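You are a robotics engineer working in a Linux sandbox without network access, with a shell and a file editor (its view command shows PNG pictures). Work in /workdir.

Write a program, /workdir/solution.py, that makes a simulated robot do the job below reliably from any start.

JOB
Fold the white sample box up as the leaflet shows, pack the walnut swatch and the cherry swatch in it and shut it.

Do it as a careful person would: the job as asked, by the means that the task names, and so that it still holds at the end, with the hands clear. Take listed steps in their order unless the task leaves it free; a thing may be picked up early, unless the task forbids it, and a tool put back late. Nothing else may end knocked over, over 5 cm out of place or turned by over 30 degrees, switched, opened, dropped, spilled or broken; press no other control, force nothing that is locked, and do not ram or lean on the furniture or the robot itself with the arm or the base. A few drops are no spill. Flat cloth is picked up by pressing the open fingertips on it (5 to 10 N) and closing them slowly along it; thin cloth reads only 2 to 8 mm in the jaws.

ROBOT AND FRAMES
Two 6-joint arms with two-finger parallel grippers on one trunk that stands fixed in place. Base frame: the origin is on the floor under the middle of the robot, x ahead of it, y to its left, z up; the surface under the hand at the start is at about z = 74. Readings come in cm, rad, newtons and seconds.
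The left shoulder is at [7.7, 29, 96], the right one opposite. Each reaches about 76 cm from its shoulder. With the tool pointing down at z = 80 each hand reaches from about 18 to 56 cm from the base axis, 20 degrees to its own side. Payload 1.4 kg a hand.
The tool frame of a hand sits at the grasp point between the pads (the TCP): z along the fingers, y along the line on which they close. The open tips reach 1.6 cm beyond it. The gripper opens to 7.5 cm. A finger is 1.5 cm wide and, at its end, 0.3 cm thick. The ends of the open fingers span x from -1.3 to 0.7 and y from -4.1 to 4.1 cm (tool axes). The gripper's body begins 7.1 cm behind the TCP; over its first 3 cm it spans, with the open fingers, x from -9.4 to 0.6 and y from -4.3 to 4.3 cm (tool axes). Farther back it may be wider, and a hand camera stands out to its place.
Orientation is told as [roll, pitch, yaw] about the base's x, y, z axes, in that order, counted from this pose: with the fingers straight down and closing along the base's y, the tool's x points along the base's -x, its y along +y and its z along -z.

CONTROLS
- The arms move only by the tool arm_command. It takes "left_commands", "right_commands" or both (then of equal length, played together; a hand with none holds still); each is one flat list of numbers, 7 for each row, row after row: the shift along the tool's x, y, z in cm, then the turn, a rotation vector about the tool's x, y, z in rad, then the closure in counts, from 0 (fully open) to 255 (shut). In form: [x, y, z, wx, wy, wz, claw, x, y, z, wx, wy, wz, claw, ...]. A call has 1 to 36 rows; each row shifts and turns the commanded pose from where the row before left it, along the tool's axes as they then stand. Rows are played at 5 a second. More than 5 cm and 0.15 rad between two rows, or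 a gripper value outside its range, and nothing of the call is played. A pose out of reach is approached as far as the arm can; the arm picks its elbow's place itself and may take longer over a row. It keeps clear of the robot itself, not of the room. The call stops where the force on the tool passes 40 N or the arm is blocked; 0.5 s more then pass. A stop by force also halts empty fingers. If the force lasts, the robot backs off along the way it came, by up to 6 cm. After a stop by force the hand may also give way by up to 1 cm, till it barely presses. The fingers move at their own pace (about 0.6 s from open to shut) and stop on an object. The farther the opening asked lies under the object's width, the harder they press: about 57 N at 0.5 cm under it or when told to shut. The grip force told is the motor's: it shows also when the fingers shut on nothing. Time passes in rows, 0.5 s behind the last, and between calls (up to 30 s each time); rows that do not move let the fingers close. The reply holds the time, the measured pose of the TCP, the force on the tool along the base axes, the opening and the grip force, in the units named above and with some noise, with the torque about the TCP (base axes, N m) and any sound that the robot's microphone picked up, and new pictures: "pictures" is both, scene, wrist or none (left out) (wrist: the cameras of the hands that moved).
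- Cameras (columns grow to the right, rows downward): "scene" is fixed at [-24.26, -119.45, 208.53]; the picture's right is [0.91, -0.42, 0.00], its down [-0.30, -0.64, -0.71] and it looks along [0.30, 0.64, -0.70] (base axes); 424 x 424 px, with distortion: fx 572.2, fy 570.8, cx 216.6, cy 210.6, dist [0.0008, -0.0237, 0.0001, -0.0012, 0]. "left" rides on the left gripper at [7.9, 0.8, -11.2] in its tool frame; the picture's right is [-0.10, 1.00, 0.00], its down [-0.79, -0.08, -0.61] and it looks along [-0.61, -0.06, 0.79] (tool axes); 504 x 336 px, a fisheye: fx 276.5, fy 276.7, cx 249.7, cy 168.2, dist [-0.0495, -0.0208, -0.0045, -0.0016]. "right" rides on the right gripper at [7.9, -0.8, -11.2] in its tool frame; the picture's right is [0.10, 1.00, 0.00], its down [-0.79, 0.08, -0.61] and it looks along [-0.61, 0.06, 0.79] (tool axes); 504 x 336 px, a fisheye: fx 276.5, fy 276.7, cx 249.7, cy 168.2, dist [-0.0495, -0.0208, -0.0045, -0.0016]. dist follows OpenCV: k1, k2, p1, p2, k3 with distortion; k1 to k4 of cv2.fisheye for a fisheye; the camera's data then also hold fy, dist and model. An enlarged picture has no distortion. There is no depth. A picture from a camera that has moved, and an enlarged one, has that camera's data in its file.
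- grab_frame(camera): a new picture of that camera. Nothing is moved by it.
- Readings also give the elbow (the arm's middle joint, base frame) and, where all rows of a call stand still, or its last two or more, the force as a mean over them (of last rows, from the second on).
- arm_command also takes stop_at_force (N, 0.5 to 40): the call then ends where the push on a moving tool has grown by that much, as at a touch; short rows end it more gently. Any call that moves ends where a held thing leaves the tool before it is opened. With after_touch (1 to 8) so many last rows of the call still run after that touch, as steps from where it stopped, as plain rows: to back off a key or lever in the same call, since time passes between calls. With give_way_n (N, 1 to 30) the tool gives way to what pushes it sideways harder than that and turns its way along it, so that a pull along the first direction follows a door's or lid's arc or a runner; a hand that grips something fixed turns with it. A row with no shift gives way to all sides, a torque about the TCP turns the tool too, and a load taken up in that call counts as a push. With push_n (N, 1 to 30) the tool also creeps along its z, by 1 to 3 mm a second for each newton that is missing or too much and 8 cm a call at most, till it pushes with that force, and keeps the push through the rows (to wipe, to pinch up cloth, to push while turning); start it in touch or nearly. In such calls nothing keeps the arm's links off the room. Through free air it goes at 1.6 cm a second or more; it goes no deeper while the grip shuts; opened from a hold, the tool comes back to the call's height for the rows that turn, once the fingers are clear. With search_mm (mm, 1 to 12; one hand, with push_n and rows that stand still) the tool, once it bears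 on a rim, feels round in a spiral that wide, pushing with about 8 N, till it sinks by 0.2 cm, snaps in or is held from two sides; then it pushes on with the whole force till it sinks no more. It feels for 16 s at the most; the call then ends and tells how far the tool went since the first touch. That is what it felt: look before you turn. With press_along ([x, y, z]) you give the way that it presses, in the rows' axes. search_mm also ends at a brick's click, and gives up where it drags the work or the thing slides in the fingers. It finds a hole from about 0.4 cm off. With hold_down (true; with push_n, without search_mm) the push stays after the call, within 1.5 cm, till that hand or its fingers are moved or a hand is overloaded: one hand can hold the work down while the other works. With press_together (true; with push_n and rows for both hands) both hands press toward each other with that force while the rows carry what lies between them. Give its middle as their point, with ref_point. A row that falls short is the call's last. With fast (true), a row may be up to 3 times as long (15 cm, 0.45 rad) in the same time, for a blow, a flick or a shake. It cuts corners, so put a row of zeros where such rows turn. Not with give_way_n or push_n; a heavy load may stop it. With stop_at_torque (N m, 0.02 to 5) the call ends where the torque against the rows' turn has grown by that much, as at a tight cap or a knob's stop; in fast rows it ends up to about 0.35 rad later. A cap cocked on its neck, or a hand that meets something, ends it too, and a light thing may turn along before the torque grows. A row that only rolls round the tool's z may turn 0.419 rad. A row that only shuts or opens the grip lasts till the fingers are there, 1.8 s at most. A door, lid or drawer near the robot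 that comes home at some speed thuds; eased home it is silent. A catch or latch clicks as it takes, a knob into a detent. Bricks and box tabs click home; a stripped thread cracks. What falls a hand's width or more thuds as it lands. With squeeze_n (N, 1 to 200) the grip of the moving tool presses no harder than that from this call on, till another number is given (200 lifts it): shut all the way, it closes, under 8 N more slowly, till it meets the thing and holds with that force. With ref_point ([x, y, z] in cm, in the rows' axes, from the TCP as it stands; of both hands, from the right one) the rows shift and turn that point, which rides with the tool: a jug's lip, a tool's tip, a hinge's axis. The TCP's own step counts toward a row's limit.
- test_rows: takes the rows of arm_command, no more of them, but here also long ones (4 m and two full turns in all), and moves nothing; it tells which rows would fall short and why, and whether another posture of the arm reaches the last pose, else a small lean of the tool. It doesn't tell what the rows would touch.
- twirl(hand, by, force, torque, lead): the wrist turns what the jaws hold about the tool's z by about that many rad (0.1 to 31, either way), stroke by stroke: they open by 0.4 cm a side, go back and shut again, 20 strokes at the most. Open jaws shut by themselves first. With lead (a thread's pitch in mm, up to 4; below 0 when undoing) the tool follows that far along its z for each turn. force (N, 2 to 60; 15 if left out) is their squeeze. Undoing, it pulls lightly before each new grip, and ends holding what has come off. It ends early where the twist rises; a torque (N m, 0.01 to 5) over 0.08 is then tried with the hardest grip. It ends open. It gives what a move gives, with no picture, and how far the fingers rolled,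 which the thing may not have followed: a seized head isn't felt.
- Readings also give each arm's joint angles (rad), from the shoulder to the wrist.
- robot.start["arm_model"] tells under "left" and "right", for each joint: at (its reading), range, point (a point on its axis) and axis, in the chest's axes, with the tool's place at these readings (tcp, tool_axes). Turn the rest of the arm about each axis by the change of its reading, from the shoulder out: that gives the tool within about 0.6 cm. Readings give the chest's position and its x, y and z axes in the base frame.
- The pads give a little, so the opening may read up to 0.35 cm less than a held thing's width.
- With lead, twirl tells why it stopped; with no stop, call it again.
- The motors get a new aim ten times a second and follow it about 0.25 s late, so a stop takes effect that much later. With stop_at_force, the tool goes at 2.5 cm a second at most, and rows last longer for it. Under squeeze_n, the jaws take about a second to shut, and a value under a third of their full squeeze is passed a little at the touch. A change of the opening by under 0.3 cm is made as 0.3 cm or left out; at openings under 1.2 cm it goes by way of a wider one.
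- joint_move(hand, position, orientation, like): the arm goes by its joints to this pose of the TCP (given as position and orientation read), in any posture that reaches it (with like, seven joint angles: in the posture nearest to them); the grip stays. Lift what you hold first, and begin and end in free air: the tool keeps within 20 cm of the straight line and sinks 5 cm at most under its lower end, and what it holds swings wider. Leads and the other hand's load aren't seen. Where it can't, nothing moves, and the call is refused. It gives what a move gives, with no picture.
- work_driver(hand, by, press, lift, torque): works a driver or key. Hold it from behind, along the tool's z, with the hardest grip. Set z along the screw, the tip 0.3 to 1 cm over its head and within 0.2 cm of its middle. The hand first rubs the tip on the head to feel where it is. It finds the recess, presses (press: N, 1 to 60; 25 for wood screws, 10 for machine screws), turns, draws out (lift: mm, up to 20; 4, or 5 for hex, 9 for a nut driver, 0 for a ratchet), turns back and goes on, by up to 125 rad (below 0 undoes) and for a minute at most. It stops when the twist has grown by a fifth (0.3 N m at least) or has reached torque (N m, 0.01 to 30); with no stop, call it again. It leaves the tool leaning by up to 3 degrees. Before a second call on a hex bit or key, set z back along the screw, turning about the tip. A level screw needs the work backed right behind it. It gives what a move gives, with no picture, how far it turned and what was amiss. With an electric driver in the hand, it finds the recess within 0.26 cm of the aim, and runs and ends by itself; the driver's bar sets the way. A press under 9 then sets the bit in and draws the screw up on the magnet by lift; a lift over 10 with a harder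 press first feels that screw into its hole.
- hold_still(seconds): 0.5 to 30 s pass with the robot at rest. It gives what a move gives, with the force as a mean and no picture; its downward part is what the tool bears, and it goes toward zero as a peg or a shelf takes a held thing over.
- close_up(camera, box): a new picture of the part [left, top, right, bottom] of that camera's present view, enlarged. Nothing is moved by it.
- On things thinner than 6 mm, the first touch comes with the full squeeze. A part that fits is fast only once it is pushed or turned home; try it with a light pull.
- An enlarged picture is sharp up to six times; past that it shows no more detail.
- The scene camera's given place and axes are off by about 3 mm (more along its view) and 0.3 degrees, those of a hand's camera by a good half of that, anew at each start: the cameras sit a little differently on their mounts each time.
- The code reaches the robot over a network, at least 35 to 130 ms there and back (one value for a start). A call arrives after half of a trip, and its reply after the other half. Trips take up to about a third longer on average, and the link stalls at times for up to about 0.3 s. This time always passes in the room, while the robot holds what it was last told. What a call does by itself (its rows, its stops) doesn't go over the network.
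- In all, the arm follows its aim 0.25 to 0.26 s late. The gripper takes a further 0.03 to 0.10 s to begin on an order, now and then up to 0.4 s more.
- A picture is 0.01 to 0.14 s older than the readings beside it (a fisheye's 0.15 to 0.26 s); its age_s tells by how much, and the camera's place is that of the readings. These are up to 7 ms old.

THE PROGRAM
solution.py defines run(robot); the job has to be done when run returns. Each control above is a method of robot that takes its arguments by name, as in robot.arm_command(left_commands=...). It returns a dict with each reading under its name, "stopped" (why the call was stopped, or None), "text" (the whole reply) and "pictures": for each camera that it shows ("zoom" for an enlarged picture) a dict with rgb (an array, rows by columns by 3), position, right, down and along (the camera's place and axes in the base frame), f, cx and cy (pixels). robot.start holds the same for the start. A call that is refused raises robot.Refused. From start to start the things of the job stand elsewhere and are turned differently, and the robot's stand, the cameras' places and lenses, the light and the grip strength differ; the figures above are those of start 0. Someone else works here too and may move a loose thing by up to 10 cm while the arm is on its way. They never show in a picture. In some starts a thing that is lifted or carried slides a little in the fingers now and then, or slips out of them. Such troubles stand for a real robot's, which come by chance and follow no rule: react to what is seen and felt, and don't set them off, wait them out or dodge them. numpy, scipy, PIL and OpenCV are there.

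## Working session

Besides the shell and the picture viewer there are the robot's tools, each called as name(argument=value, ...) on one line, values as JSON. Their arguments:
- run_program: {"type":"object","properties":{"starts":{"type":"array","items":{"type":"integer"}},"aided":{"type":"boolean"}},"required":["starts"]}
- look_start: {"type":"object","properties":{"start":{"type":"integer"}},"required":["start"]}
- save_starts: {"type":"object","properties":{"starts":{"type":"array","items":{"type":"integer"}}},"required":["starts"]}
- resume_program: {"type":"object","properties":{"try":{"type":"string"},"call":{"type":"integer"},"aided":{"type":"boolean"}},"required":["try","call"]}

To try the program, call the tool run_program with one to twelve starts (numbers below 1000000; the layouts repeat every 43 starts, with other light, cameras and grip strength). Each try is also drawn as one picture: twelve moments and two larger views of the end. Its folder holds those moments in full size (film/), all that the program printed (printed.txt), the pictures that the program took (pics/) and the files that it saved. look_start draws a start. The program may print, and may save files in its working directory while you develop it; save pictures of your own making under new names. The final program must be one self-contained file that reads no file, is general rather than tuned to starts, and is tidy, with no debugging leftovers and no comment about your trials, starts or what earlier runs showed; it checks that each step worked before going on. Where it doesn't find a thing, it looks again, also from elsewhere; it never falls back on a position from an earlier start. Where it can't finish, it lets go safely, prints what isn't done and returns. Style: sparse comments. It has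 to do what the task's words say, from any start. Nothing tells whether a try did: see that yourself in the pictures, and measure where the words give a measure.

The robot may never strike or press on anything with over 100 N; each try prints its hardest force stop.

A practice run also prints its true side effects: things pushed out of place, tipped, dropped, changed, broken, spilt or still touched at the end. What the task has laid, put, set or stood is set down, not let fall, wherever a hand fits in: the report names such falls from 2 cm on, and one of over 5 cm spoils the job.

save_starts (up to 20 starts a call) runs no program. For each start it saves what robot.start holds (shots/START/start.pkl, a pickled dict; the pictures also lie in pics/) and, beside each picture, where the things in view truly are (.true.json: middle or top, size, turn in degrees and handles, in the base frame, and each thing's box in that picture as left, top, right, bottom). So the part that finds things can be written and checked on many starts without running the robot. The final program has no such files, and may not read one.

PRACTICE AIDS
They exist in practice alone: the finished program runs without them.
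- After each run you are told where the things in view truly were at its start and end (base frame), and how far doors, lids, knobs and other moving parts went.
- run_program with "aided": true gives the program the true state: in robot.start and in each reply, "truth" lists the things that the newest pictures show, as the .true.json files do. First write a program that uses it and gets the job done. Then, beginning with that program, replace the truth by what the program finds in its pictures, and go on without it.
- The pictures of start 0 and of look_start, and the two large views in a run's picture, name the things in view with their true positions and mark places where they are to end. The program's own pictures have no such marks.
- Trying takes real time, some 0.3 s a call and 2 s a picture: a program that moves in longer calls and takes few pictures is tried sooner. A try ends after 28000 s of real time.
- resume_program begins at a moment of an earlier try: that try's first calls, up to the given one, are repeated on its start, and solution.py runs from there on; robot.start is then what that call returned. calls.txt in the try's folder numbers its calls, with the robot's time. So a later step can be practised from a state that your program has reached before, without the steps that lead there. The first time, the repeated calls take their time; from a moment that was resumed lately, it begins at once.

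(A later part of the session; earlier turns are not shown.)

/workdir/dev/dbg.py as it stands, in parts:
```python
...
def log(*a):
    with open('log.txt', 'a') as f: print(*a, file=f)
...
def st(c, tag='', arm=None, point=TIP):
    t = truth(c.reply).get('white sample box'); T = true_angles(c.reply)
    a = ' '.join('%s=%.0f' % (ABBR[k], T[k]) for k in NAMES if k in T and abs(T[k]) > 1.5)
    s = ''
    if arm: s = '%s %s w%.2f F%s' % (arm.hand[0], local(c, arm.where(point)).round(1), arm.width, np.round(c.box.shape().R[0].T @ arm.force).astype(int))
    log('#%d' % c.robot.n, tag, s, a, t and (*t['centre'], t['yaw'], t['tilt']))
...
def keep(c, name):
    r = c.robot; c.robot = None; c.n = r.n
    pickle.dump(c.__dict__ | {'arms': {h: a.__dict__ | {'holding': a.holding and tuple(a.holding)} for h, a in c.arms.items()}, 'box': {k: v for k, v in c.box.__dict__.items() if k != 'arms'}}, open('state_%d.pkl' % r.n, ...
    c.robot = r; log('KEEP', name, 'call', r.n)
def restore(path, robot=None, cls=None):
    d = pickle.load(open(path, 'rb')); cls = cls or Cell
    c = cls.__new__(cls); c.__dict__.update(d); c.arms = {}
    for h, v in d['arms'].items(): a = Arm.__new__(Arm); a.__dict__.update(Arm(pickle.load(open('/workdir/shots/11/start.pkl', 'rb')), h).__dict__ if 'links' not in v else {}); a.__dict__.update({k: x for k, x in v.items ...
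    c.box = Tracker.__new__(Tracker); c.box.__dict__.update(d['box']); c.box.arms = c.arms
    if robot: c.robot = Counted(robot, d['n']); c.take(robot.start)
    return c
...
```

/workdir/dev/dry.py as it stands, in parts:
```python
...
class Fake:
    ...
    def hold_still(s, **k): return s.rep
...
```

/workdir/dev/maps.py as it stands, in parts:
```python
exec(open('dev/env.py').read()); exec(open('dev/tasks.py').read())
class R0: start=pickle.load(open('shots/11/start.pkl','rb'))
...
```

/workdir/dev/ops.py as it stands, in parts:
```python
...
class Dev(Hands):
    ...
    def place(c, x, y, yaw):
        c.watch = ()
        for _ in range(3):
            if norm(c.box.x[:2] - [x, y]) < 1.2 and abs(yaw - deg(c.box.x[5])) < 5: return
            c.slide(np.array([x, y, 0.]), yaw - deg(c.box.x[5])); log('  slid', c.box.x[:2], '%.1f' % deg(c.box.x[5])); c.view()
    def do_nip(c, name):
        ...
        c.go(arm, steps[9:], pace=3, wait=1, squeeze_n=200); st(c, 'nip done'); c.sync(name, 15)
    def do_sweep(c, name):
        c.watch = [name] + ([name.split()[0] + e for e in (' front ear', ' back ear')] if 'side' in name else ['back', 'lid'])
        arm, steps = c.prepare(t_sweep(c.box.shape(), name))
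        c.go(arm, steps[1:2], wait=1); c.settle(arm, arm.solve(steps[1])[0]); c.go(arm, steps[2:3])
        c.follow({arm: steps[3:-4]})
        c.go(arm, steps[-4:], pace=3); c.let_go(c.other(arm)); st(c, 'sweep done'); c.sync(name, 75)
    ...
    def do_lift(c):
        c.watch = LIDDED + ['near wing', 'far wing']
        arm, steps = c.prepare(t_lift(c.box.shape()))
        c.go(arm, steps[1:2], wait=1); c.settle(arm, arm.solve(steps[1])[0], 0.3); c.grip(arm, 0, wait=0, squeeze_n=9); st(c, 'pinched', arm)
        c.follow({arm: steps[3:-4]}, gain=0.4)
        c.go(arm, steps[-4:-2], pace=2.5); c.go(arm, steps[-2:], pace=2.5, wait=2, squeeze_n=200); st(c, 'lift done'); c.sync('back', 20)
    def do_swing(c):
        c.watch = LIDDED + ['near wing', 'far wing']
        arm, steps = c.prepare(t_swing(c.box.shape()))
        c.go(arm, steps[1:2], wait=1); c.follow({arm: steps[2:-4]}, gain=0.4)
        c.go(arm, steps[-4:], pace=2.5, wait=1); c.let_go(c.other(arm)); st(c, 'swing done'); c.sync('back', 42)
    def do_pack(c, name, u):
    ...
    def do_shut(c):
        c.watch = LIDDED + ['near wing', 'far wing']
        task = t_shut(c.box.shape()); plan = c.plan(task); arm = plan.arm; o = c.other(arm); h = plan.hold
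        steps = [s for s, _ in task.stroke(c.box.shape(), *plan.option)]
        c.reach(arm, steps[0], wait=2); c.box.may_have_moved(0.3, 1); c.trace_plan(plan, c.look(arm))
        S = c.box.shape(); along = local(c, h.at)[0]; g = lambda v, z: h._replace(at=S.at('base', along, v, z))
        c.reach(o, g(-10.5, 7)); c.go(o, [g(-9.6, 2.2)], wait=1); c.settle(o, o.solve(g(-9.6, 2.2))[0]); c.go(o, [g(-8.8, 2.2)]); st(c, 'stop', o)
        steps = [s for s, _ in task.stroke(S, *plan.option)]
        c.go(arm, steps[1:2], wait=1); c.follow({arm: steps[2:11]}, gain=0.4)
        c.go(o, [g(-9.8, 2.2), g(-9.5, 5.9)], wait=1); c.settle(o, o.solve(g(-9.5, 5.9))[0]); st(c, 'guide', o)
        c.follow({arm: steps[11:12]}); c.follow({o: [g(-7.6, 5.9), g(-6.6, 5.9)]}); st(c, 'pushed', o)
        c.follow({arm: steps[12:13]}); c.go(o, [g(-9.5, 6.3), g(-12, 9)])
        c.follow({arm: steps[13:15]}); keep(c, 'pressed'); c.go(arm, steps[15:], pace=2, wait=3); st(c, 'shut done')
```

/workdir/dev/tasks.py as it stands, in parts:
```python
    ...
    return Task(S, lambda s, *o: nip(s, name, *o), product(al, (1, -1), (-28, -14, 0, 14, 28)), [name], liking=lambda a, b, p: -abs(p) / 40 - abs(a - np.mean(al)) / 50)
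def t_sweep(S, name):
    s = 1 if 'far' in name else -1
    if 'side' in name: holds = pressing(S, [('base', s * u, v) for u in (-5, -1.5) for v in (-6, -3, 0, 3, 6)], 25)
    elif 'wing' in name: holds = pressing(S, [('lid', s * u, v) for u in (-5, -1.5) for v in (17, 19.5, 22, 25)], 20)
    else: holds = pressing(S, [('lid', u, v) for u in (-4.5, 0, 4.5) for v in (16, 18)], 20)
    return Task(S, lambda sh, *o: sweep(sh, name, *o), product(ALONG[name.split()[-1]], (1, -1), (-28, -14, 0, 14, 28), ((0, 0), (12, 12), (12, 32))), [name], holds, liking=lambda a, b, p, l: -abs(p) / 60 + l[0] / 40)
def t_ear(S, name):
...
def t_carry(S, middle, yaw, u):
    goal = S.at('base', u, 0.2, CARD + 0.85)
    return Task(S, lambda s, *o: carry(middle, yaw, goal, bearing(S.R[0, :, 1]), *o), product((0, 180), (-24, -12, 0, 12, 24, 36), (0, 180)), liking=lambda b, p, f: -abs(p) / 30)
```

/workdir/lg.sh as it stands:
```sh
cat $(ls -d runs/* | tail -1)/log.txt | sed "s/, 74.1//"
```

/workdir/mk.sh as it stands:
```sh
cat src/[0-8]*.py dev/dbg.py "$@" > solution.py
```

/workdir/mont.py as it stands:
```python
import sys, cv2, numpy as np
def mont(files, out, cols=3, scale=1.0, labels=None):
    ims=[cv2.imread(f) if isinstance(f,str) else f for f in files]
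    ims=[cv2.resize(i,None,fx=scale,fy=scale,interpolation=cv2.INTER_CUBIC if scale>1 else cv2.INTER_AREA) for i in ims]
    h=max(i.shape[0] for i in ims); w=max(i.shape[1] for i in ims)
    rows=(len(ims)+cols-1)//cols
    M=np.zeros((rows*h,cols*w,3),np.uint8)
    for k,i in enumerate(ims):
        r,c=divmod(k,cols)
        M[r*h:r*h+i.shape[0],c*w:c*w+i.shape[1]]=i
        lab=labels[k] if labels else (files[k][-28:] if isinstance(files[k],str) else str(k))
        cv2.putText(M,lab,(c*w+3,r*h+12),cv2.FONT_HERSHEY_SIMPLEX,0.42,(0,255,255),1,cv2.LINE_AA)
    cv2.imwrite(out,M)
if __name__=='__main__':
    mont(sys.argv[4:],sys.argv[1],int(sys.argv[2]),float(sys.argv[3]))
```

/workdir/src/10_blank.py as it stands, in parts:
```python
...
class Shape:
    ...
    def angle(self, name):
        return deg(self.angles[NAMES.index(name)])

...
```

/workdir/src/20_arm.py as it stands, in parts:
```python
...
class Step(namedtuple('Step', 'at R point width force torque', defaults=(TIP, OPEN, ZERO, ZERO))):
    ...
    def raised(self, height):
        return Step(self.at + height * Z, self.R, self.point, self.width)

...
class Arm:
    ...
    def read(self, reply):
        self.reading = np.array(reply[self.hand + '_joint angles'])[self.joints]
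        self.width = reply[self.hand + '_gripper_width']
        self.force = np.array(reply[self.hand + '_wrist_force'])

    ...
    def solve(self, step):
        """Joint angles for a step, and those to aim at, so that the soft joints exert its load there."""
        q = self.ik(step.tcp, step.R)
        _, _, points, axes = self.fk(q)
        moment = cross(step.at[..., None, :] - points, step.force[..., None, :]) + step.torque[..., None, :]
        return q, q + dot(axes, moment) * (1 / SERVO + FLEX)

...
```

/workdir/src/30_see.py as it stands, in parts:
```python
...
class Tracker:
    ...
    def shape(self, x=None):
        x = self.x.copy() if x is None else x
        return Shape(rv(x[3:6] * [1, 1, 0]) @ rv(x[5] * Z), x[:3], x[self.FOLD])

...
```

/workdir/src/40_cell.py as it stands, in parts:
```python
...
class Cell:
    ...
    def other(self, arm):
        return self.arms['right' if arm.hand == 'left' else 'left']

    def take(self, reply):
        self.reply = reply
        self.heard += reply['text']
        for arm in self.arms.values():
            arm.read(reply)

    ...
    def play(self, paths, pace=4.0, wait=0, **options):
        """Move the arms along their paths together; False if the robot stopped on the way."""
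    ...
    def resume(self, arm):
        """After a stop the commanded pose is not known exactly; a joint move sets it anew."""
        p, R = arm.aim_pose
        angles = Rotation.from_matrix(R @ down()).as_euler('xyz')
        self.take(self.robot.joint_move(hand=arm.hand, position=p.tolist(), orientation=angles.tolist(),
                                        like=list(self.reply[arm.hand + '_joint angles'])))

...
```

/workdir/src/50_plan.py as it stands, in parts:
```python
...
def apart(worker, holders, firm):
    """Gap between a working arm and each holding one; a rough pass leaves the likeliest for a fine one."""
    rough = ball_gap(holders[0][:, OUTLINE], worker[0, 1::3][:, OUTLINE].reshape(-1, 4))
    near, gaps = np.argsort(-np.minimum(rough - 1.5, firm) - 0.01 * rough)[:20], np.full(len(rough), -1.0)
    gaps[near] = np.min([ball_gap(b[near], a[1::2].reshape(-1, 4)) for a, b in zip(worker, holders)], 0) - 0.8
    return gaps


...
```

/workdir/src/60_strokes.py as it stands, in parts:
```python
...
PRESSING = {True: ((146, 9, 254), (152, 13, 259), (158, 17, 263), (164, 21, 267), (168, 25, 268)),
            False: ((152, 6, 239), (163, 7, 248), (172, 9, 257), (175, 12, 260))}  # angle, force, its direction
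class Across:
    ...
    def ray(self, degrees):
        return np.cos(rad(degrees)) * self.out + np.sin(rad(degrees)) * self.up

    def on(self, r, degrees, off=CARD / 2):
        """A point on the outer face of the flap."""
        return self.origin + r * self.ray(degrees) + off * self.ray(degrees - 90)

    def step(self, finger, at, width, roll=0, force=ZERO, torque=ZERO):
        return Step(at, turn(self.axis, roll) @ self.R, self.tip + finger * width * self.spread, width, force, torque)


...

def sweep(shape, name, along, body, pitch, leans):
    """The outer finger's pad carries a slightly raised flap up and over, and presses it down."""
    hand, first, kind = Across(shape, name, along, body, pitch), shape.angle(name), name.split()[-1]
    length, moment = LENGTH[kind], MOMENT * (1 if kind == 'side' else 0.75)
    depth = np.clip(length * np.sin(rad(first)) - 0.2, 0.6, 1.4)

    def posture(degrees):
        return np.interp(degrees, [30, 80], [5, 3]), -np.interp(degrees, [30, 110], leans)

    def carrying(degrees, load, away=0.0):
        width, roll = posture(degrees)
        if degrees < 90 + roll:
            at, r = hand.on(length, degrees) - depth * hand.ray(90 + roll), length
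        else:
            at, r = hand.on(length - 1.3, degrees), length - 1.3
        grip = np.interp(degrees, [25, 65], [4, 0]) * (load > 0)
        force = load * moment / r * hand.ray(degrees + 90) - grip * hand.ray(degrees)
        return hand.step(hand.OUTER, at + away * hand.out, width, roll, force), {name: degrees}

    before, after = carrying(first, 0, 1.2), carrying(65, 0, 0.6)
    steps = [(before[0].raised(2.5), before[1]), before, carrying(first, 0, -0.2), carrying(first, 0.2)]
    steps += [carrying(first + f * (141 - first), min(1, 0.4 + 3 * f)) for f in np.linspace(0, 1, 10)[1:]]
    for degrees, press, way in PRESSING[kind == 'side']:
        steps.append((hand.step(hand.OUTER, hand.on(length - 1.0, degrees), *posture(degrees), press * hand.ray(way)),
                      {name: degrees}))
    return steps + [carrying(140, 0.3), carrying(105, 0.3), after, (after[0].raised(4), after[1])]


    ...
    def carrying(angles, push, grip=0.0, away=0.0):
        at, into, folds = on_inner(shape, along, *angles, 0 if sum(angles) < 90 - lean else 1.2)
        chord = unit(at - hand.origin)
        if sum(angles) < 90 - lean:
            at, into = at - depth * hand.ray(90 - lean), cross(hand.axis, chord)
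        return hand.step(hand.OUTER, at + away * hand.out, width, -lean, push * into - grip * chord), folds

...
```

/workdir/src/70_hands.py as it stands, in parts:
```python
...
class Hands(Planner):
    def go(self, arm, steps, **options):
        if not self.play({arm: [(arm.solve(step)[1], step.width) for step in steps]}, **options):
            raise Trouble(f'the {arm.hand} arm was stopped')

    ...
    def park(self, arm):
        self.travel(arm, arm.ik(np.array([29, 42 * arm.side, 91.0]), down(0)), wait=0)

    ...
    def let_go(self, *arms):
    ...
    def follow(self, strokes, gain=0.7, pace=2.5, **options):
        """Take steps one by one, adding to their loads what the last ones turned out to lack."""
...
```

```bash
cd /workdir && sh lg.sh | sed -E 's/ (FS|FFE|FBE|NS|NFE|NBE)=(8[6-9]|9[0-2])//g; s/front=[89][019] top=9[01] inner=8[0-9] //' | cut -c1-290 | tail -n 8
```

```text
chest axes: [[1.0, 0.0, 0.0], [0.0, 1.0, 0.0], [0.0, 0.0, 1.0]]
stops so far: 1, the hardest at 40 N
stopped in row 3 (left hand): the force on the tool passed its limit at 40 N (the readings are from after the stop); the commanded pose is now the measured one
#573 now l [-3.1 -3.4  5.4] w0.00 F[1 0 0] back=90 lid=92 tuck=93 FW=95 NW=90 (42.0, -8.0, 2.0, 0)
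#574 up l [-3.3 -3.1 10.2] w0.00 F[ 0 -1 -1] back=85 lid=74 tuck=93 FW=95 NW=90 (42.0, -8.0, 2.0, 0)
#575 wait l [-3.3 -3.2 10.2] w0.00 F[0 0 0] back=85 lid=74 tuck=93 FW=95 NW=90 (42.0, -8.0, 2.0, 0)
#576 wait l [-3.2 -3.2 10.3] w0.00 F[ 0  0 -1] back=85 lid=74 tuck=93 FW=95 NW=90 (42.0, -8.0, 2.0, 0)
#578 parked  back=38 lid=38 tuck=90 FW=95 NW=90 (42.0, -8.0, 2.0, 0)
```

```bash
cd /workdir; ls view | head -80; ls runs/052_start11/*.pkl runs/051_start11/*.pkl runs/050_start11/*.pkl runs/055_start11/*.pkl
```

```text
a.png
b.png
runs/050_start11/state_352.pkl
runs/050_start11/state_375.pkl
runs/050_start11/state_411.pkl
runs/051_start11/state_438.pkl
runs/052_start11/state_448.pkl
runs/052_start11/state_483.pkl
runs/052_start11/state_521.pkl
runs/055_start11/state_536.pkl
runs/055_start11/state_548.pkl
runs/055_start11/state_572.pkl
```

```bash
cd /workdir && ls runs | head -20; for r in 001 002 003 004; do ls runs/${r}_*/pics | tr '\n' ' '; echo; done; ls old
```

```text
003_start4
004_start8
005_start8
006_start8
007_start8
008_start11
009_start11
010_start11
011_start11
012_start11
013_start11
014_start11
015_start11
015_start8
016_start11
017_start11
018_start11
019_start11
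020_start11
021_start11


000_left.json 000_left.png 000_right.json 000_right.png 000_scene.json 000_scene.png 001_zoom.json 001_zoom.png 002_zoom.json 002_zoom.png 003_zoom.json 003_zoom.png 004_zoom.json 004_zoom.png 005_zoom.json 005_zoom.png 006_zoom.json 006_zoom.png 007_zoom.json 007_zoom.png 008_zoom.json 008_zoom.png 009_zoom.json 009_zoom.png 010_zoom.json 010_zoom.png 011_zoom.json 011_zoom.png 012_zoom.json 012_zoom.png 013_zoom.json 013_zoom.png 
000_left.json 000_left.png 000_right.json 000_right.png 000_scene.json 000_scene.png 006_left.json 006_left.png 007_zoom.json 007_zoom.png 008_zoom.json 008_zoom.png 009_left.json 009_left.png 011_zoom.json 011_zoom.png 012_zoom.json 012_zoom.png 013_left.json 013_left.png 014_zoom.json 014_zoom.png 015_zoom.json 015_zoom.png 021_left.json 021_left.png 021_scene.json 021_scene.png 
dbg.py
pry_front.py
src_v1ls: cannot access 'runs/001_*/pics': No such file or directory
ls: cannot access 'runs/002_*/pics': No such file or directory
```

```bash
cd /workdir && python3 mont.py view/a.png 5 0.5 runs/003_start4/pics/0{01,02,03,04,05,06,07,08,09,10,11,12,13}_zoom.png
```

```text
(no output)
```

View /workdir/view/a.png

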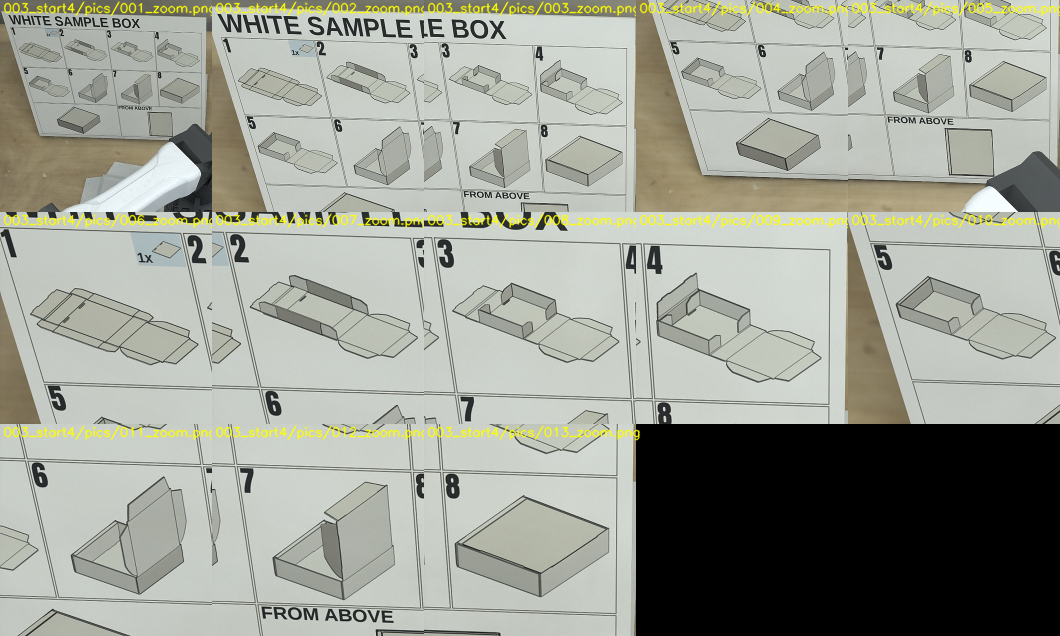

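```bash
cd /workdir && python3 - <<'E'
s=open('src/60_strokes.py').read()
s=s.replace("def sweep(shape, name, along, body, pitch, leans):","def sweep(shape, name, limit, along, body, pitch, leans):")
s=s.replace("steps += [carrying(first + f * (141 - first), min(1, 0.4 + 3 * f)) for f in np.linspace(0, 1, 10)[1:]]",
"top = min(limit, 141)\n    steps += [carrying(first + f * (top - first), min(1, 0.4 + 3 * f)) for f in np.linspace(0, 1, 10)[1:]]")
s=s.replace("""    for degrees, press, way in PRESSING[kind == 'side']:
        steps.append((hand.step(hand.OUTER, hand.on(length - 1.0, degrees), *posture(degrees), press * hand.ray(way)),
                      {name: degrees}))
    return steps + [carrying(140, 0.3), carrying(105, 0.3), after, (after[0].raised(4), after[1])]""",
"""    for degrees, press, way in PRESSING[kind == 'side']:
        if degrees <= limit:
            steps.append((hand.step(hand.OUTER, hand.on(length - 1.0, degrees), *posture(degrees), press * hand.ray(way)),
                          {name: degrees}))
    return steps + [carrying(top - 1, 0.3), carrying(top - 36, 0.3), after, (after[0].raised(4), after[1])]""")
s=s.replace("before, after = carrying(first, 0, 1.2), carrying(65, 0, 0.6)","before, after = carrying(first, 0, 1.2), carrying(min(65, 0.45 * limit), 0, 0.6)")
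open('src/60_strokes.py','w').write(s)
s=open('dev/tasks.py').read()
s=s.replace("def t_sweep(S, name):","def t_sweep(S, name, limit=180):").replace("sweep(sh, name, *o)","sweep(sh, name, limit, *o)")
open('dev/tasks.py','w').write(s)
s=open('dev/ops.py').read()
s=s.replace("def do_sweep(c, name):","def do_sweep(c, name, limit=180):").replace("t_sweep(c.box.shape(), name)","t_sweep(c.box.shape(), name, limit)")
s=s.replace("c.follow({arm: steps[13:15]}); keep(c, 'pressed'); c.go(arm, steps[15:], pace=2, wait=3); st(c, 'shut done')",
"""c.follow({arm: steps[13:14] * 2}); keep(c, 'pressed'); c.go(arm, steps[15:], pace=2, wait=3); st(c, 'shut done'); c.park(arm); st(c, 'parked')
        c.take(c.robot.hold_still(seconds=6)); st(c, 'waited')""")
open('dev/ops.py','w').write(s)
E
cat > dev/e30.py <<'E'
def run(robot):
    c = restore('/workdir/runs/050_start11/state_411.pkl', robot, Dev); c.verbose = 0
    c.known = {'walnut swatch': {'centre': [37.3, -25.7, 74.8], 'yaw': -38}, 'cherry swatch': {'centre': [58.8, -20.7, 74.8], 'yaw': 63}}
    c.place(42.5, -9, -2); keep(c, 'placed')
    c.do_nip('near wing'); assert c.box.angle('near wing') > 8
    c.do_sweep('near wing', 141); keep(c, 'near wing')
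    c.do_nip('tuck'); assert c.box.angle('tuck') > 8
    c.do_sweep('tuck', 163); keep(c, 'tuck')
    c.do_lift(); assert c.box.angle('back') > 10; c.do_swing(); keep(c, 'lifted'); assert c.box.angle('back') > 25
    c.do_pack('cherry swatch', 3.7); c.do_pack('walnut swatch', -3.7); keep(c, 'packed'); c.verbose = 1
    c.do_shut(); keep(c, 'shut')
E
sed -i "s/S.at('base', u, 0.2, CARD + 0.85)/S.at('base', u, 1.2, CARD + 0.85)/" dev/tasks.py
cat > lg.sh <<'E'
cat $(ls -d runs/* | tail -1)/log.txt | sed -E "s/, 74.[12]//; s/ (FS|FFE|FBE|NS|NFE|NBE|front|top|inner)=(8[6-9]|9[0-2])//g" | cut -c1-200
E
sh mk.sh dev/tasks.py dev/ops.py dev/e30.py && python3 - 050_start11/state_411.pkl < dev/dry.py
```

```text
57
lines;
```

resume_program(try="050_start11", call=411, aided=true)

```text
start 11: the program crashed; ended at 702 s after 41 calls; force stops 0; side effects: sample box lid is still touched; sample box flap is still touched; picture: runs/057_start11/film.png
truly, at the start (base frame, cm): white sample box middle [41.9, 12.7, 74.1], turned -3.0 degrees; walnut swatch middle [37.3, -25.7, 74.8], turned -38.0 degrees; white sample box inside top [41.9, 12.9, 74.3], turned -3.0 degrees; cherry swatch middle [58.8, -20.7, 74.8], turned 63.0 degrees; white sample box left side middle [29.9, 13.2, 74.1], turned to 0.0 degrees (shut 90.0, open 0.0); white sample box left front ear middle [29.5, 2.5, 74.1], turned to -0.0 degrees (shut 90.0, open 0.0); white sample box left back ear middle [30.4, 23.7, 74.1], turned to 0.0 degrees (shut 90.0, open 0.0); white sample box front wall middle [41.5, 2.2, 74.1], turned to -0.0 degrees (shut 90.0, open 0.0); white sample box back wall middle [42.4, 23.2, 74.1], turned to -0.0 degrees (shut 90.0, open 0.0); white sample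 box wall top middle [41.3, -0.5, 74.1], turned to -0.0 degrees (shut 90.0, open 0.0); white sample box inner wall middle [41.2, -3.2, 74.1], turned to 0.0 degrees (shut 90.0, open 0.0); white sample box left lid wing middle [31.9, 34.0, 74.1], turned to 0.0 degrees (shut 90.0, open 0.0); white sample box right side middle [53.9, 12.1, 74.1], turned to 0.0 degrees (shut 90.0, open 0.0); white sample box lid middle [42.8, 33.2, 74.1], turned to 0.0 degrees (shut 90.0, open 0.0); white sample box right front ear middle [53.4, 1.4, 74.1], turned to -0.0 degrees (shut 90.0, open 0.0); white sample box right back ear middle [54.4, 22.6, 74.1], turned to 0.0 degrees (shut 90.0, open 0.0)
truly, at the end (base frame, cm): white sample box middle [42.2, -8.3, 74.2], turned 1.0 degrees; white sample box inside top [42.2, -8.1, 74.3], turned 1.0 degrees; white sample box left lid wing middle [32.0, 12.5, 75.8], turned to 66.0 degrees (shut 90.0, open 0.0); white sample box right lid wing middle [51.6, 12.7, 75.9], turned to 75.2 degrees (shut 90.0, open 0.0); white sample box lid middle [41.9, 12.3, 74.1], turned to 0.0 degrees (shut 90.0, open 0.0); white sample box lid flap middle [41.8, 21.8, 74.1], turned to 0.2 degrees (shut 90.0, open 0.0); white sample box left back ear middle [35.1, -0.4, 76.5], turned to 88.2 degrees (shut 90.0, open 0.0); white sample box back wall middle [42.0, 2.3, 74.2], turned to -0.1 degrees (shut 90.0, open 0.0); white sample box right back ear middle [49.1, -0.4, 76.5], turned to 90.3 degrees (shut 90.0, open 0.0); white sample box left side middle [32.5, -8.4, 76.5], turned to 89.6 degrees (shut 90.0, open 0.0); white sample box right side middle [51.8, -8.2, 76.5], turned to 89.3 degrees (shut 90.0, open 0.0); leaflet middle [75.8, 30.8, 87.3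], turned -84.0 degrees
truly, parts that move: white sample box left side turns from 90 (shut) to 0 (open) degrees: 0 at the start, 0 to 89.6 on the way, 89.6 at the end; white sample box left front ear turns from 90 (shut) to 0 (open) degrees: -0 at the start, -0 to 89.6 on the way, 89.6 at the end; white sample box left back ear turns from 90 (shut) to 0 (open) degrees: 0 at the start, 0 to 88.3 on the way, 88.2 at the end; white sample box front wall turns from 90 (shut) to 0 (open) degrees: -0 at the start, -0 to 89.4 on the way, 89.4 at the end; white sample box back wall turns from 90 (shut) to 0 (open) degrees: -0 at the start, -0.1 to 0.1 on the way, -0.1 at the end; white sample box wall top turns from 90 (shut) to 0 (open) degrees: -0 at the start, -0 to 90.9 on the way, 90.9 at the end; white sample box inner wall turns from 90 (shut) to 0 (open) degrees: 0 at the start, 0 to 88.3 on the way, 88.3 at the end; white sample box left lid wing turns from 90 (shut) to 0 (open) degrees: 0 at the start, 0 to 129.3 on the way, 66 at the end
Traceback (most recent call last):
  File "solution.py", line 1351, in run
    c.do_sweep('near wing', 141); keep(c, 'near wing')
    ~~~~~~~~~~^^^^^^^^^^^^^^^^^^
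  File "solution.py", line 1282, in do_sweep
    c.go(arm, steps[-4:], pace=3); c.let_go(c.other(arm)); st(c, 'sweep done'); c.sync(name, 75)
    ~~~~^^^^^^^^^^^^^^^^^^^^^^^^^
  File "solution.py", line 1009, in go
    raise Trouble(f'the {arm.hand} arm was stopped')
<run_path>.Trouble: the right arm was stopped
```

```bash
cd /workdir; sh lg.sh
```

```text
  slid [42.48 -9.06] -2.8
  view 0.61 [41.63 -9.12] 1.4 [42.0, -8.2] 0.0
KEEP placed call 421
  plan left (22.8, -1, 0) merit 1.50 None look 0.77 [41.44 -8.74] 0.1
#430 shut l [-8.9 22.5  0.3] w3.82 F[ 0 -1 22] FW=75 (42.0, -8.2, 0.0, 0)
#431 up l [-9.2 22.8  0.2] w3.54 F[-3  1 20] FW=75 NW=40 (42.0, -8.2, 0.0, 0)
#432 nip done  FW=75 NW=15 (42.0, -8.2, 0.0, 0)
  plan right (19.3, 1, 28, (12, 12)) merit 0.68 (array([ 5., 25.,  0.]), -30, 0) look 0.91 [41.4  -8.66] -0.2
   !! right hand out of reach, approached as far as the arm can: row 6 (row 6: the arm would meet the other arm; short by 0.4 cm and 0.0 rad)
```

```bash
cd /workdir; python3 - <<'E'
s=open('dev/ops.py').read()
s=s.replace("c.go(arm, steps[-4:], pace=3); c.let_go(c.other(arm)); st(c, 'sweep done')","c.go(arm, steps[-4:-1], pace=3); c.let_go(c.other(arm)); c.play({arm: [(arm.solve(steps[-1])[0], None)]}) or c.resume(arm); st(c, 'sweep done')")
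open('dev/ops.py','w').write(s)
s=open('src/50_plan.py').read()
s=s.replace("a[1::2].reshape(-1, 4)","a[::-2].reshape(-1, 4)")
open('src/50_plan.py','w').write(s)
s=open('dev/e30.py').read()
s=s.replace("050_start11/state_411","057_start11/state_421").replace("    c.place(42.5, -9, -2); keep(c, 'placed')\n","")
open('dev/e30.py','w').write(s)
E
sh mk.sh dev/tasks.py dev/ops.py dev/e30.py && python3 - 057_start11/state_421.pkl < dev/dry.py
```

```text
54
lines;
```

resume_program(try="057_start11", call=421, aided=true)

```text
start 11: the program ran to its end; ended at 901 s after 157 calls; force stops 0; side effects: none; picture: runs/058_start11/film.png
truly, at the start (base frame, cm): white sample box middle [41.9, 12.7, 74.1], turned -3.0 degrees; walnut swatch middle [37.3, -25.7, 74.8], turned -38.0 degrees; white sample box inside top [41.9, 12.9, 74.3], turned -3.0 degrees; cherry swatch middle [58.8, -20.7, 74.8], turned 63.0 degrees; white sample box left side middle [29.9, 13.2, 74.1], turned to 0.0 degrees (shut 90.0, open 0.0); white sample box left front ear middle [29.5, 2.5, 74.1], turned to -0.0 degrees (shut 90.0, open 0.0); white sample box left back ear middle [30.4, 23.7, 74.1], turned to 0.0 degrees (shut 90.0, open 0.0); white sample box front wall middle [41.5, 2.2, 74.1], turned to -0.0 degrees (shut 90.0, open 0.0); white sample box back wall middle [42.4, 23.2, 74.1], turned to -0.0 degrees (shut 90.0, open 0.0); white sample box wall top middle [41.3, -0.5, 74.1], turned to -0.0 degrees (shut 90.0, open 0.0); white sample box inner wall middle [41.2, -3.2, 74.1], turned to 0.0 degrees (shut 90.0, open 0.0); white sample box left lid wing middle [31.9, 34.0, 74.1], turned to 0.0 degrees (shut 90.0, open 0.0); white sample box right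 side middle [53.9, 12.1, 74.1], turned to 0.0 degrees (shut 90.0, open 0.0); white sample box lid middle [42.8, 33.2, 74.1], turned to 0.0 degrees (shut 90.0, open 0.0); white sample box right front ear middle [53.4, 1.4, 74.1], turned to -0.0 degrees (shut 90.0, open 0.0); white sample box right back ear middle [54.4, 22.6, 74.1], turned to 0.0 degrees (shut 90.0, open 0.0)
truly, at the end (base frame, cm): white sample box middle [44.1, -18.1, 74.1], turned 8.0 degrees; walnut swatch middle [39.9, -17.0, 75.1], turned 97.0 degrees; white sample box inside top [44.1, -17.9, 74.3], turned 8.0 degrees; cherry swatch middle [47.1, -17.1, 75.1], turned 96.0 degrees; white sample box wall top middle [45.3, -25.9, 78.9], turned to 90.3 degrees (shut 90.0, open 0.0); white sample box left side middle [34.6, -19.5, 76.5], turned to 89.4 degrees (shut 90.0, open 0.0); white sample box inner wall middle [45.2, -25.5, 76.5], turned to 88.8 degrees (shut 90.0, open 0.0); white sample box front wall middle [45.3, -26.2, 76.5], turned to 89.4 degrees (shut 90.0, open 0.0); white sample box left back ear middle [36.1, -11.3, 76.5], turned to 89.1 degrees (shut 90.0, open 0.0); white sample box back wall middle [42.7, -8.4, 75.9], turned to 46.4 degrees (shut 90.0, open 0.0); white sample box left lid wing middle [32.4, -6.7, 85.5], turned to 64.5 degrees (shut 90.0, open 0.0); white sample box right side middle [53.7, -16.7, 76.5], turned to 89.2 degrees (shut 90.0, open 0.0); white sample box lid middle [42.1, -3.9, 84.6], turned to 21.3 degrees (shut 90.0, open 0.0); white sample box right back ear middle [50.0, -9.4, 76.5], turned to 91.0 degrees (shut 90.0, open 0.0); white sample box lid flap middle [41.9, -2.7, 92.6], turned to 84.2 degrees (shut 90.0, open 0.0); white sample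 box right lid wing middle [51.9, -4.0, 85.6], turned to 72.9 degrees (shut 90.0, open 0.0)
truly, parts that move: white sample box left side turns from 90 (shut) to 0 (open) degrees: 0 at the start, 0 to 89.6 on the way, 89.4 at the end; white sample box left front ear turns from 90 (shut) to 0 (open) degrees: -0 at the start, -0 to 89.6 on the way, 89.6 at the end; white sample box left back ear turns from 90 (shut) to 0 (open) degrees: 0 at the start, 0 to 94.8 on the way, 89.1 at the end; white sample box front wall turns from 90 (shut) to 0 (open) degrees: -0 at the start, -0 to 89.4 on the way, 89.4 at the end; white sample box back wall turns from 90 (shut) to 0 (open) degrees: -0 at the start, -0.1 to 90.8 on the way, 46.4 at the end; white sample box wall top turns from 90 (shut) to 0 (open) degrees: -0 at the start, -0 to 90.9 on the way, 90.3 at the end; white sample box inner wall turns from 90 (shut) to 0 (open) degrees: 0 at the start, 0 to 88.8 on the way, 88.8 at the end; white sample box left lid wing turns from 90 (shut) to 0 (open) degrees: 0 at the start, 0 to 133.8 on the way, 64.5 at the end
```

```bash
cd /workdir; sh lg.sh | tail -n +5
```

```text
  plan right (19.3, 1, 28, (12, 12)) merit 0.68 (array([ 5., 25.,  0.]), -30, 0) look 0.91 [41.38 -8.73] -0.4
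#456 sweep done  FW=75 NW=68 (42.2, -8.3, 1.0, 0)
KEEP near wing call 456
  plan left (-3, 1, 0) merit 1.50 None look 0.75 [41.61 -8.79] 0.0
#465 shut l [-3.  27.7  0.3] w4.19 F[ 0  1 24] FW=75 NW=68 (42.2, -8.2, 1.0, 0)
#466 up l [-3.1 27.8  0.4] w3.52 F[-1  2 21] tuck=40 FW=75 NW=68 (42.2, -8.2, 1.0, 0)
#467 nip done  tuck=15 FW=75 NW=68 (42.2, -8.2, 1.0, 0)
  plan left (3, 1, 0, (12, 32)) merit 1.50 (array([-5., 16.,  0.]), -30, -28) look 0.72 [41.67 -8.68] 0.0
#495 sweep done  tuck=84 FW=75 NW=68 (42.2, -8.3, 1.0, 0)
KEEP tuck call 495
  plan left ('near wing', -1, 8) merit 1.32 (array([ 0., -2.,  0.]), 90, -35) look 0.67 [41.55 -8.77] 0.2
#504 pinched l [-9.6 20.6  1.6] w0.26 F[-1  1  0] tuck=84 FW=75 NW=89 (42.1, -8.2, 1.0, 0)
#510 lift done  back=12 tuck=84 FW=75 NW=68 (41.9, -8.3, 2.0, 0)
  plan left (0, -90, 40, False) merit 1.32 (array([ 0., -2.,  0.]), 90, -35) look 0.49 [41.32 -8.71] 1.3
#522 swing done  back=34 tuck=84 FW=75 NW=68 (41.9, -8.3, 2.0, 0)
KEEP lifted call 522
  carry right (0, 24, 0) 1.4533426981395625
#530 gripped r [ 17.4 -11.5   0.7] w4.70 F[0 0 0] back=34 tuck=84 FW=75 NW=68 (41.9, -8.3, 2.0, 0)
#535 down r [3.1 1.9 1.1] w4.70 F[0 1 6] back=34 tuck=84 FW=75 NW=68 (41.9, -8.3, 2.0, 0)
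   {'name': 'cherry swatch', 'centre': [45.1, -8.1, 75.1], 'size': [11.0, 4.8, 1.7], 'yaw': 91.0, 'tilt': 0, 'foot_top_z': [74.3, 76.0]}
  carry right (0, 12, 0) 1.5
#542 gripped r [ -3.7 -17.3   0.8] w4.72 F[0 1 0] back=34 tuck=84 FW=75 NW=68 (41.9, -8.3, 2.0, 0)
#546 down r [-4.   2.1  1.2] w4.72 F[1 0 7] back=34 tuck=84 FW=75 NW=68 (41.9, -8.3, 2.0, 0)
   {'name': 'walnut swatch', 'centre': [38.1, -7.7, 75.1], 'size': [11.0, 4.8, 1.7], 'yaw': 93.0, 'tilt': 0, 'foot_top_z': [74.3, 76.0]}
KEEP packed call 548
  plan left (-3, -90, 28, True) merit 0.82 (array([-3., -7.,  6.]), -51, 35) look 0.26 [41.5  -8.69] 2.5
#555 stop r [-3.8 -8.8  1.9] w0.00 F[ 1 -1 -2] back=34 tuck=84 FW=75 NW=68 (41.9, -8.3, 2.0, 0)
    l at [-3.3 25.1  9.8] lag [ 0.3 -0.1 -0.3] F [ 0. -1. -1.] ff [0. 0. 0.] w0.0 lid=0 tuck=84 back=34 NW=68 FW=75 (41.9, -8.3, 2.0)
    l at [-3.6 22.2 12.6] lag [ 0.6 -0.2  0.4] F [0. 0. 1.] ff [ 0. -0.  0.] w0.0 lid=0 tuck=84 back=43 NW=68 FW=75 (42.0, -8.6, 3.0)
    l at [-3.3 17.5 15.9] lag [0.3 0.1 0.2] F [0. 0. 1.] ff [-0. -1.  0.] w0.0 lid=3 tuck=84 back=58 NW=68 FW=75 (42.0, -8.6, 3.0)
    l at [-3.1 12.4 18.5] lag [ 0.1  0.3 -0.7] F [-0. -0. -0.] ff [-0. -1.  0.] w0.0 lid=5 tuck=84 back=73 NW=68 FW=75 (42.0, -8.6, 2.0)
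    l at [-3.2  7.8 18.5] lag [ 0.2  0.1 -0.4] F [ 0. -1. -1.] ff [ 0. -1. -0.] w0.0 lid=7 tuck=84 back=85 NW=68 FW=75 (42.0, -8.6, 2.0)
    l at [-3.2  4.3 17.3] lag [ 0.2 -0.1 -0.2] F [ 0. -1. -1.] ff [ 0. -1. -0.] w0.0 lid=15 tuck=84 back=90 NW=68 FW=75 (42.0, -8.6, 2.0)
    l at [-3.3  1.6 15.6] lag [ 0.3 -0.4 -0.2] F [ 0. -1. -1.] ff [-0. -1. -1.] w0.0 lid=30 tuck=84 back=90 NW=68 FW=75 (42.0, -8.6, 2.0)
    l at [-3.1 -0.5 14. ] lag [ 0.1 -0.5 -1. ] F [ 0. -3. -4.] ff [-0. -1. -1.] w0.0 lid=42 tuck=84 back=91 NW=68 FW=75 (42.2, -8.7, 2.0)
    l at [-2.5 -1.6 14.1] lag [-0.5 -1.1 -3.9] F [  0.  -9. -13.] ff [-0. -0. -1.] w0.0 lid=42 tuck=84 back=91 NW=66 FW=74 (42.8, -9.6, -1.0)
#568 guide r [-3.4 -9.3  6. ] w0.00 F[0 0 0] back=91 lid=42 tuck=84 FBE=94 FW=74 NBE=94 NW=66 (42.9, -12.1, 0.0, 0)
    l at [-2.2 -4.9 13. ] lag [-0.8  1.3 -5. ] F [  0.  -4. -10.] ff [-0. -0. -2.] w0.0 lid=42 tuck=84 back=91 NW=65 FW=74 (43.3, -13.8, 2.0)
    r at [-3.6 -7.6  5.6] lag [0.3 0.  0.3] F [-0. -0.  0.] ff [0. 0. 0.] w0.0 lid=42 tuck=84 back=91 NW=65 FW=74 (43.3, -13.8, 2.0)
    r at [-3.5 -6.7  5.7] lag [0.2 0.1 0.2] F [ 0.  1. -0.] ff [0. 0. 0.] w0.0 lid=42 tuck=86 back=91 NW=65 FW=74 (43.3, -13.8, 2.0)
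#571 pushed r [-3.5 -6.7  5.7] w0.00 F[ 0 -2 -2] back=91 lid=42 tuck=86 FBE=94 FW=74 NBE=94 NW=65 (43.3, -13.8, 2.0, 0)
    l at [-2.1 -4.9 13.1] lag [-0.9  1.  -6.7] F [  1.  -7. -15.] ff [ 0. -0. -3.] w0.0 lid=42 tuck=86 back=91 NW=65 FW=74 (43.3, -13.8, 2.0)
    l at [-1.8 -5.4 11.6] lag [-1.2  1.5 -6.3] F [  0.  -5. -17.] ff [ 0. -0. -6.] w0.0 lid=42 tuck=84 back=91 NW=65 FW=73 (43.7, -15.5, 4.0)
    l at [-1.8 -5.5 11.5] lag [-1.2  1.6 -6.2] F [  1.  -9. -24.] ff [ 0. -0. -6.] w0.0 lid=42 tuck=84 back=91 NW=65 FW=73 (43.7, -15.5, 4.0)
KEEP pressed call 575
#576 shut done  back=90 lid=34 tuck=84 FW=73 NW=64 (43.8, -16.2, 5.0, 0)
#577 parked  back=46 lid=21 tuck=84 FW=73 NW=64 (44.1, -18.1, 8.0, 0)
#578 waited  back=46 lid=21 tuck=84 FW=73 NW=64 (44.1, -18.1, 8.0, 0)
KEEP shut call 578
```

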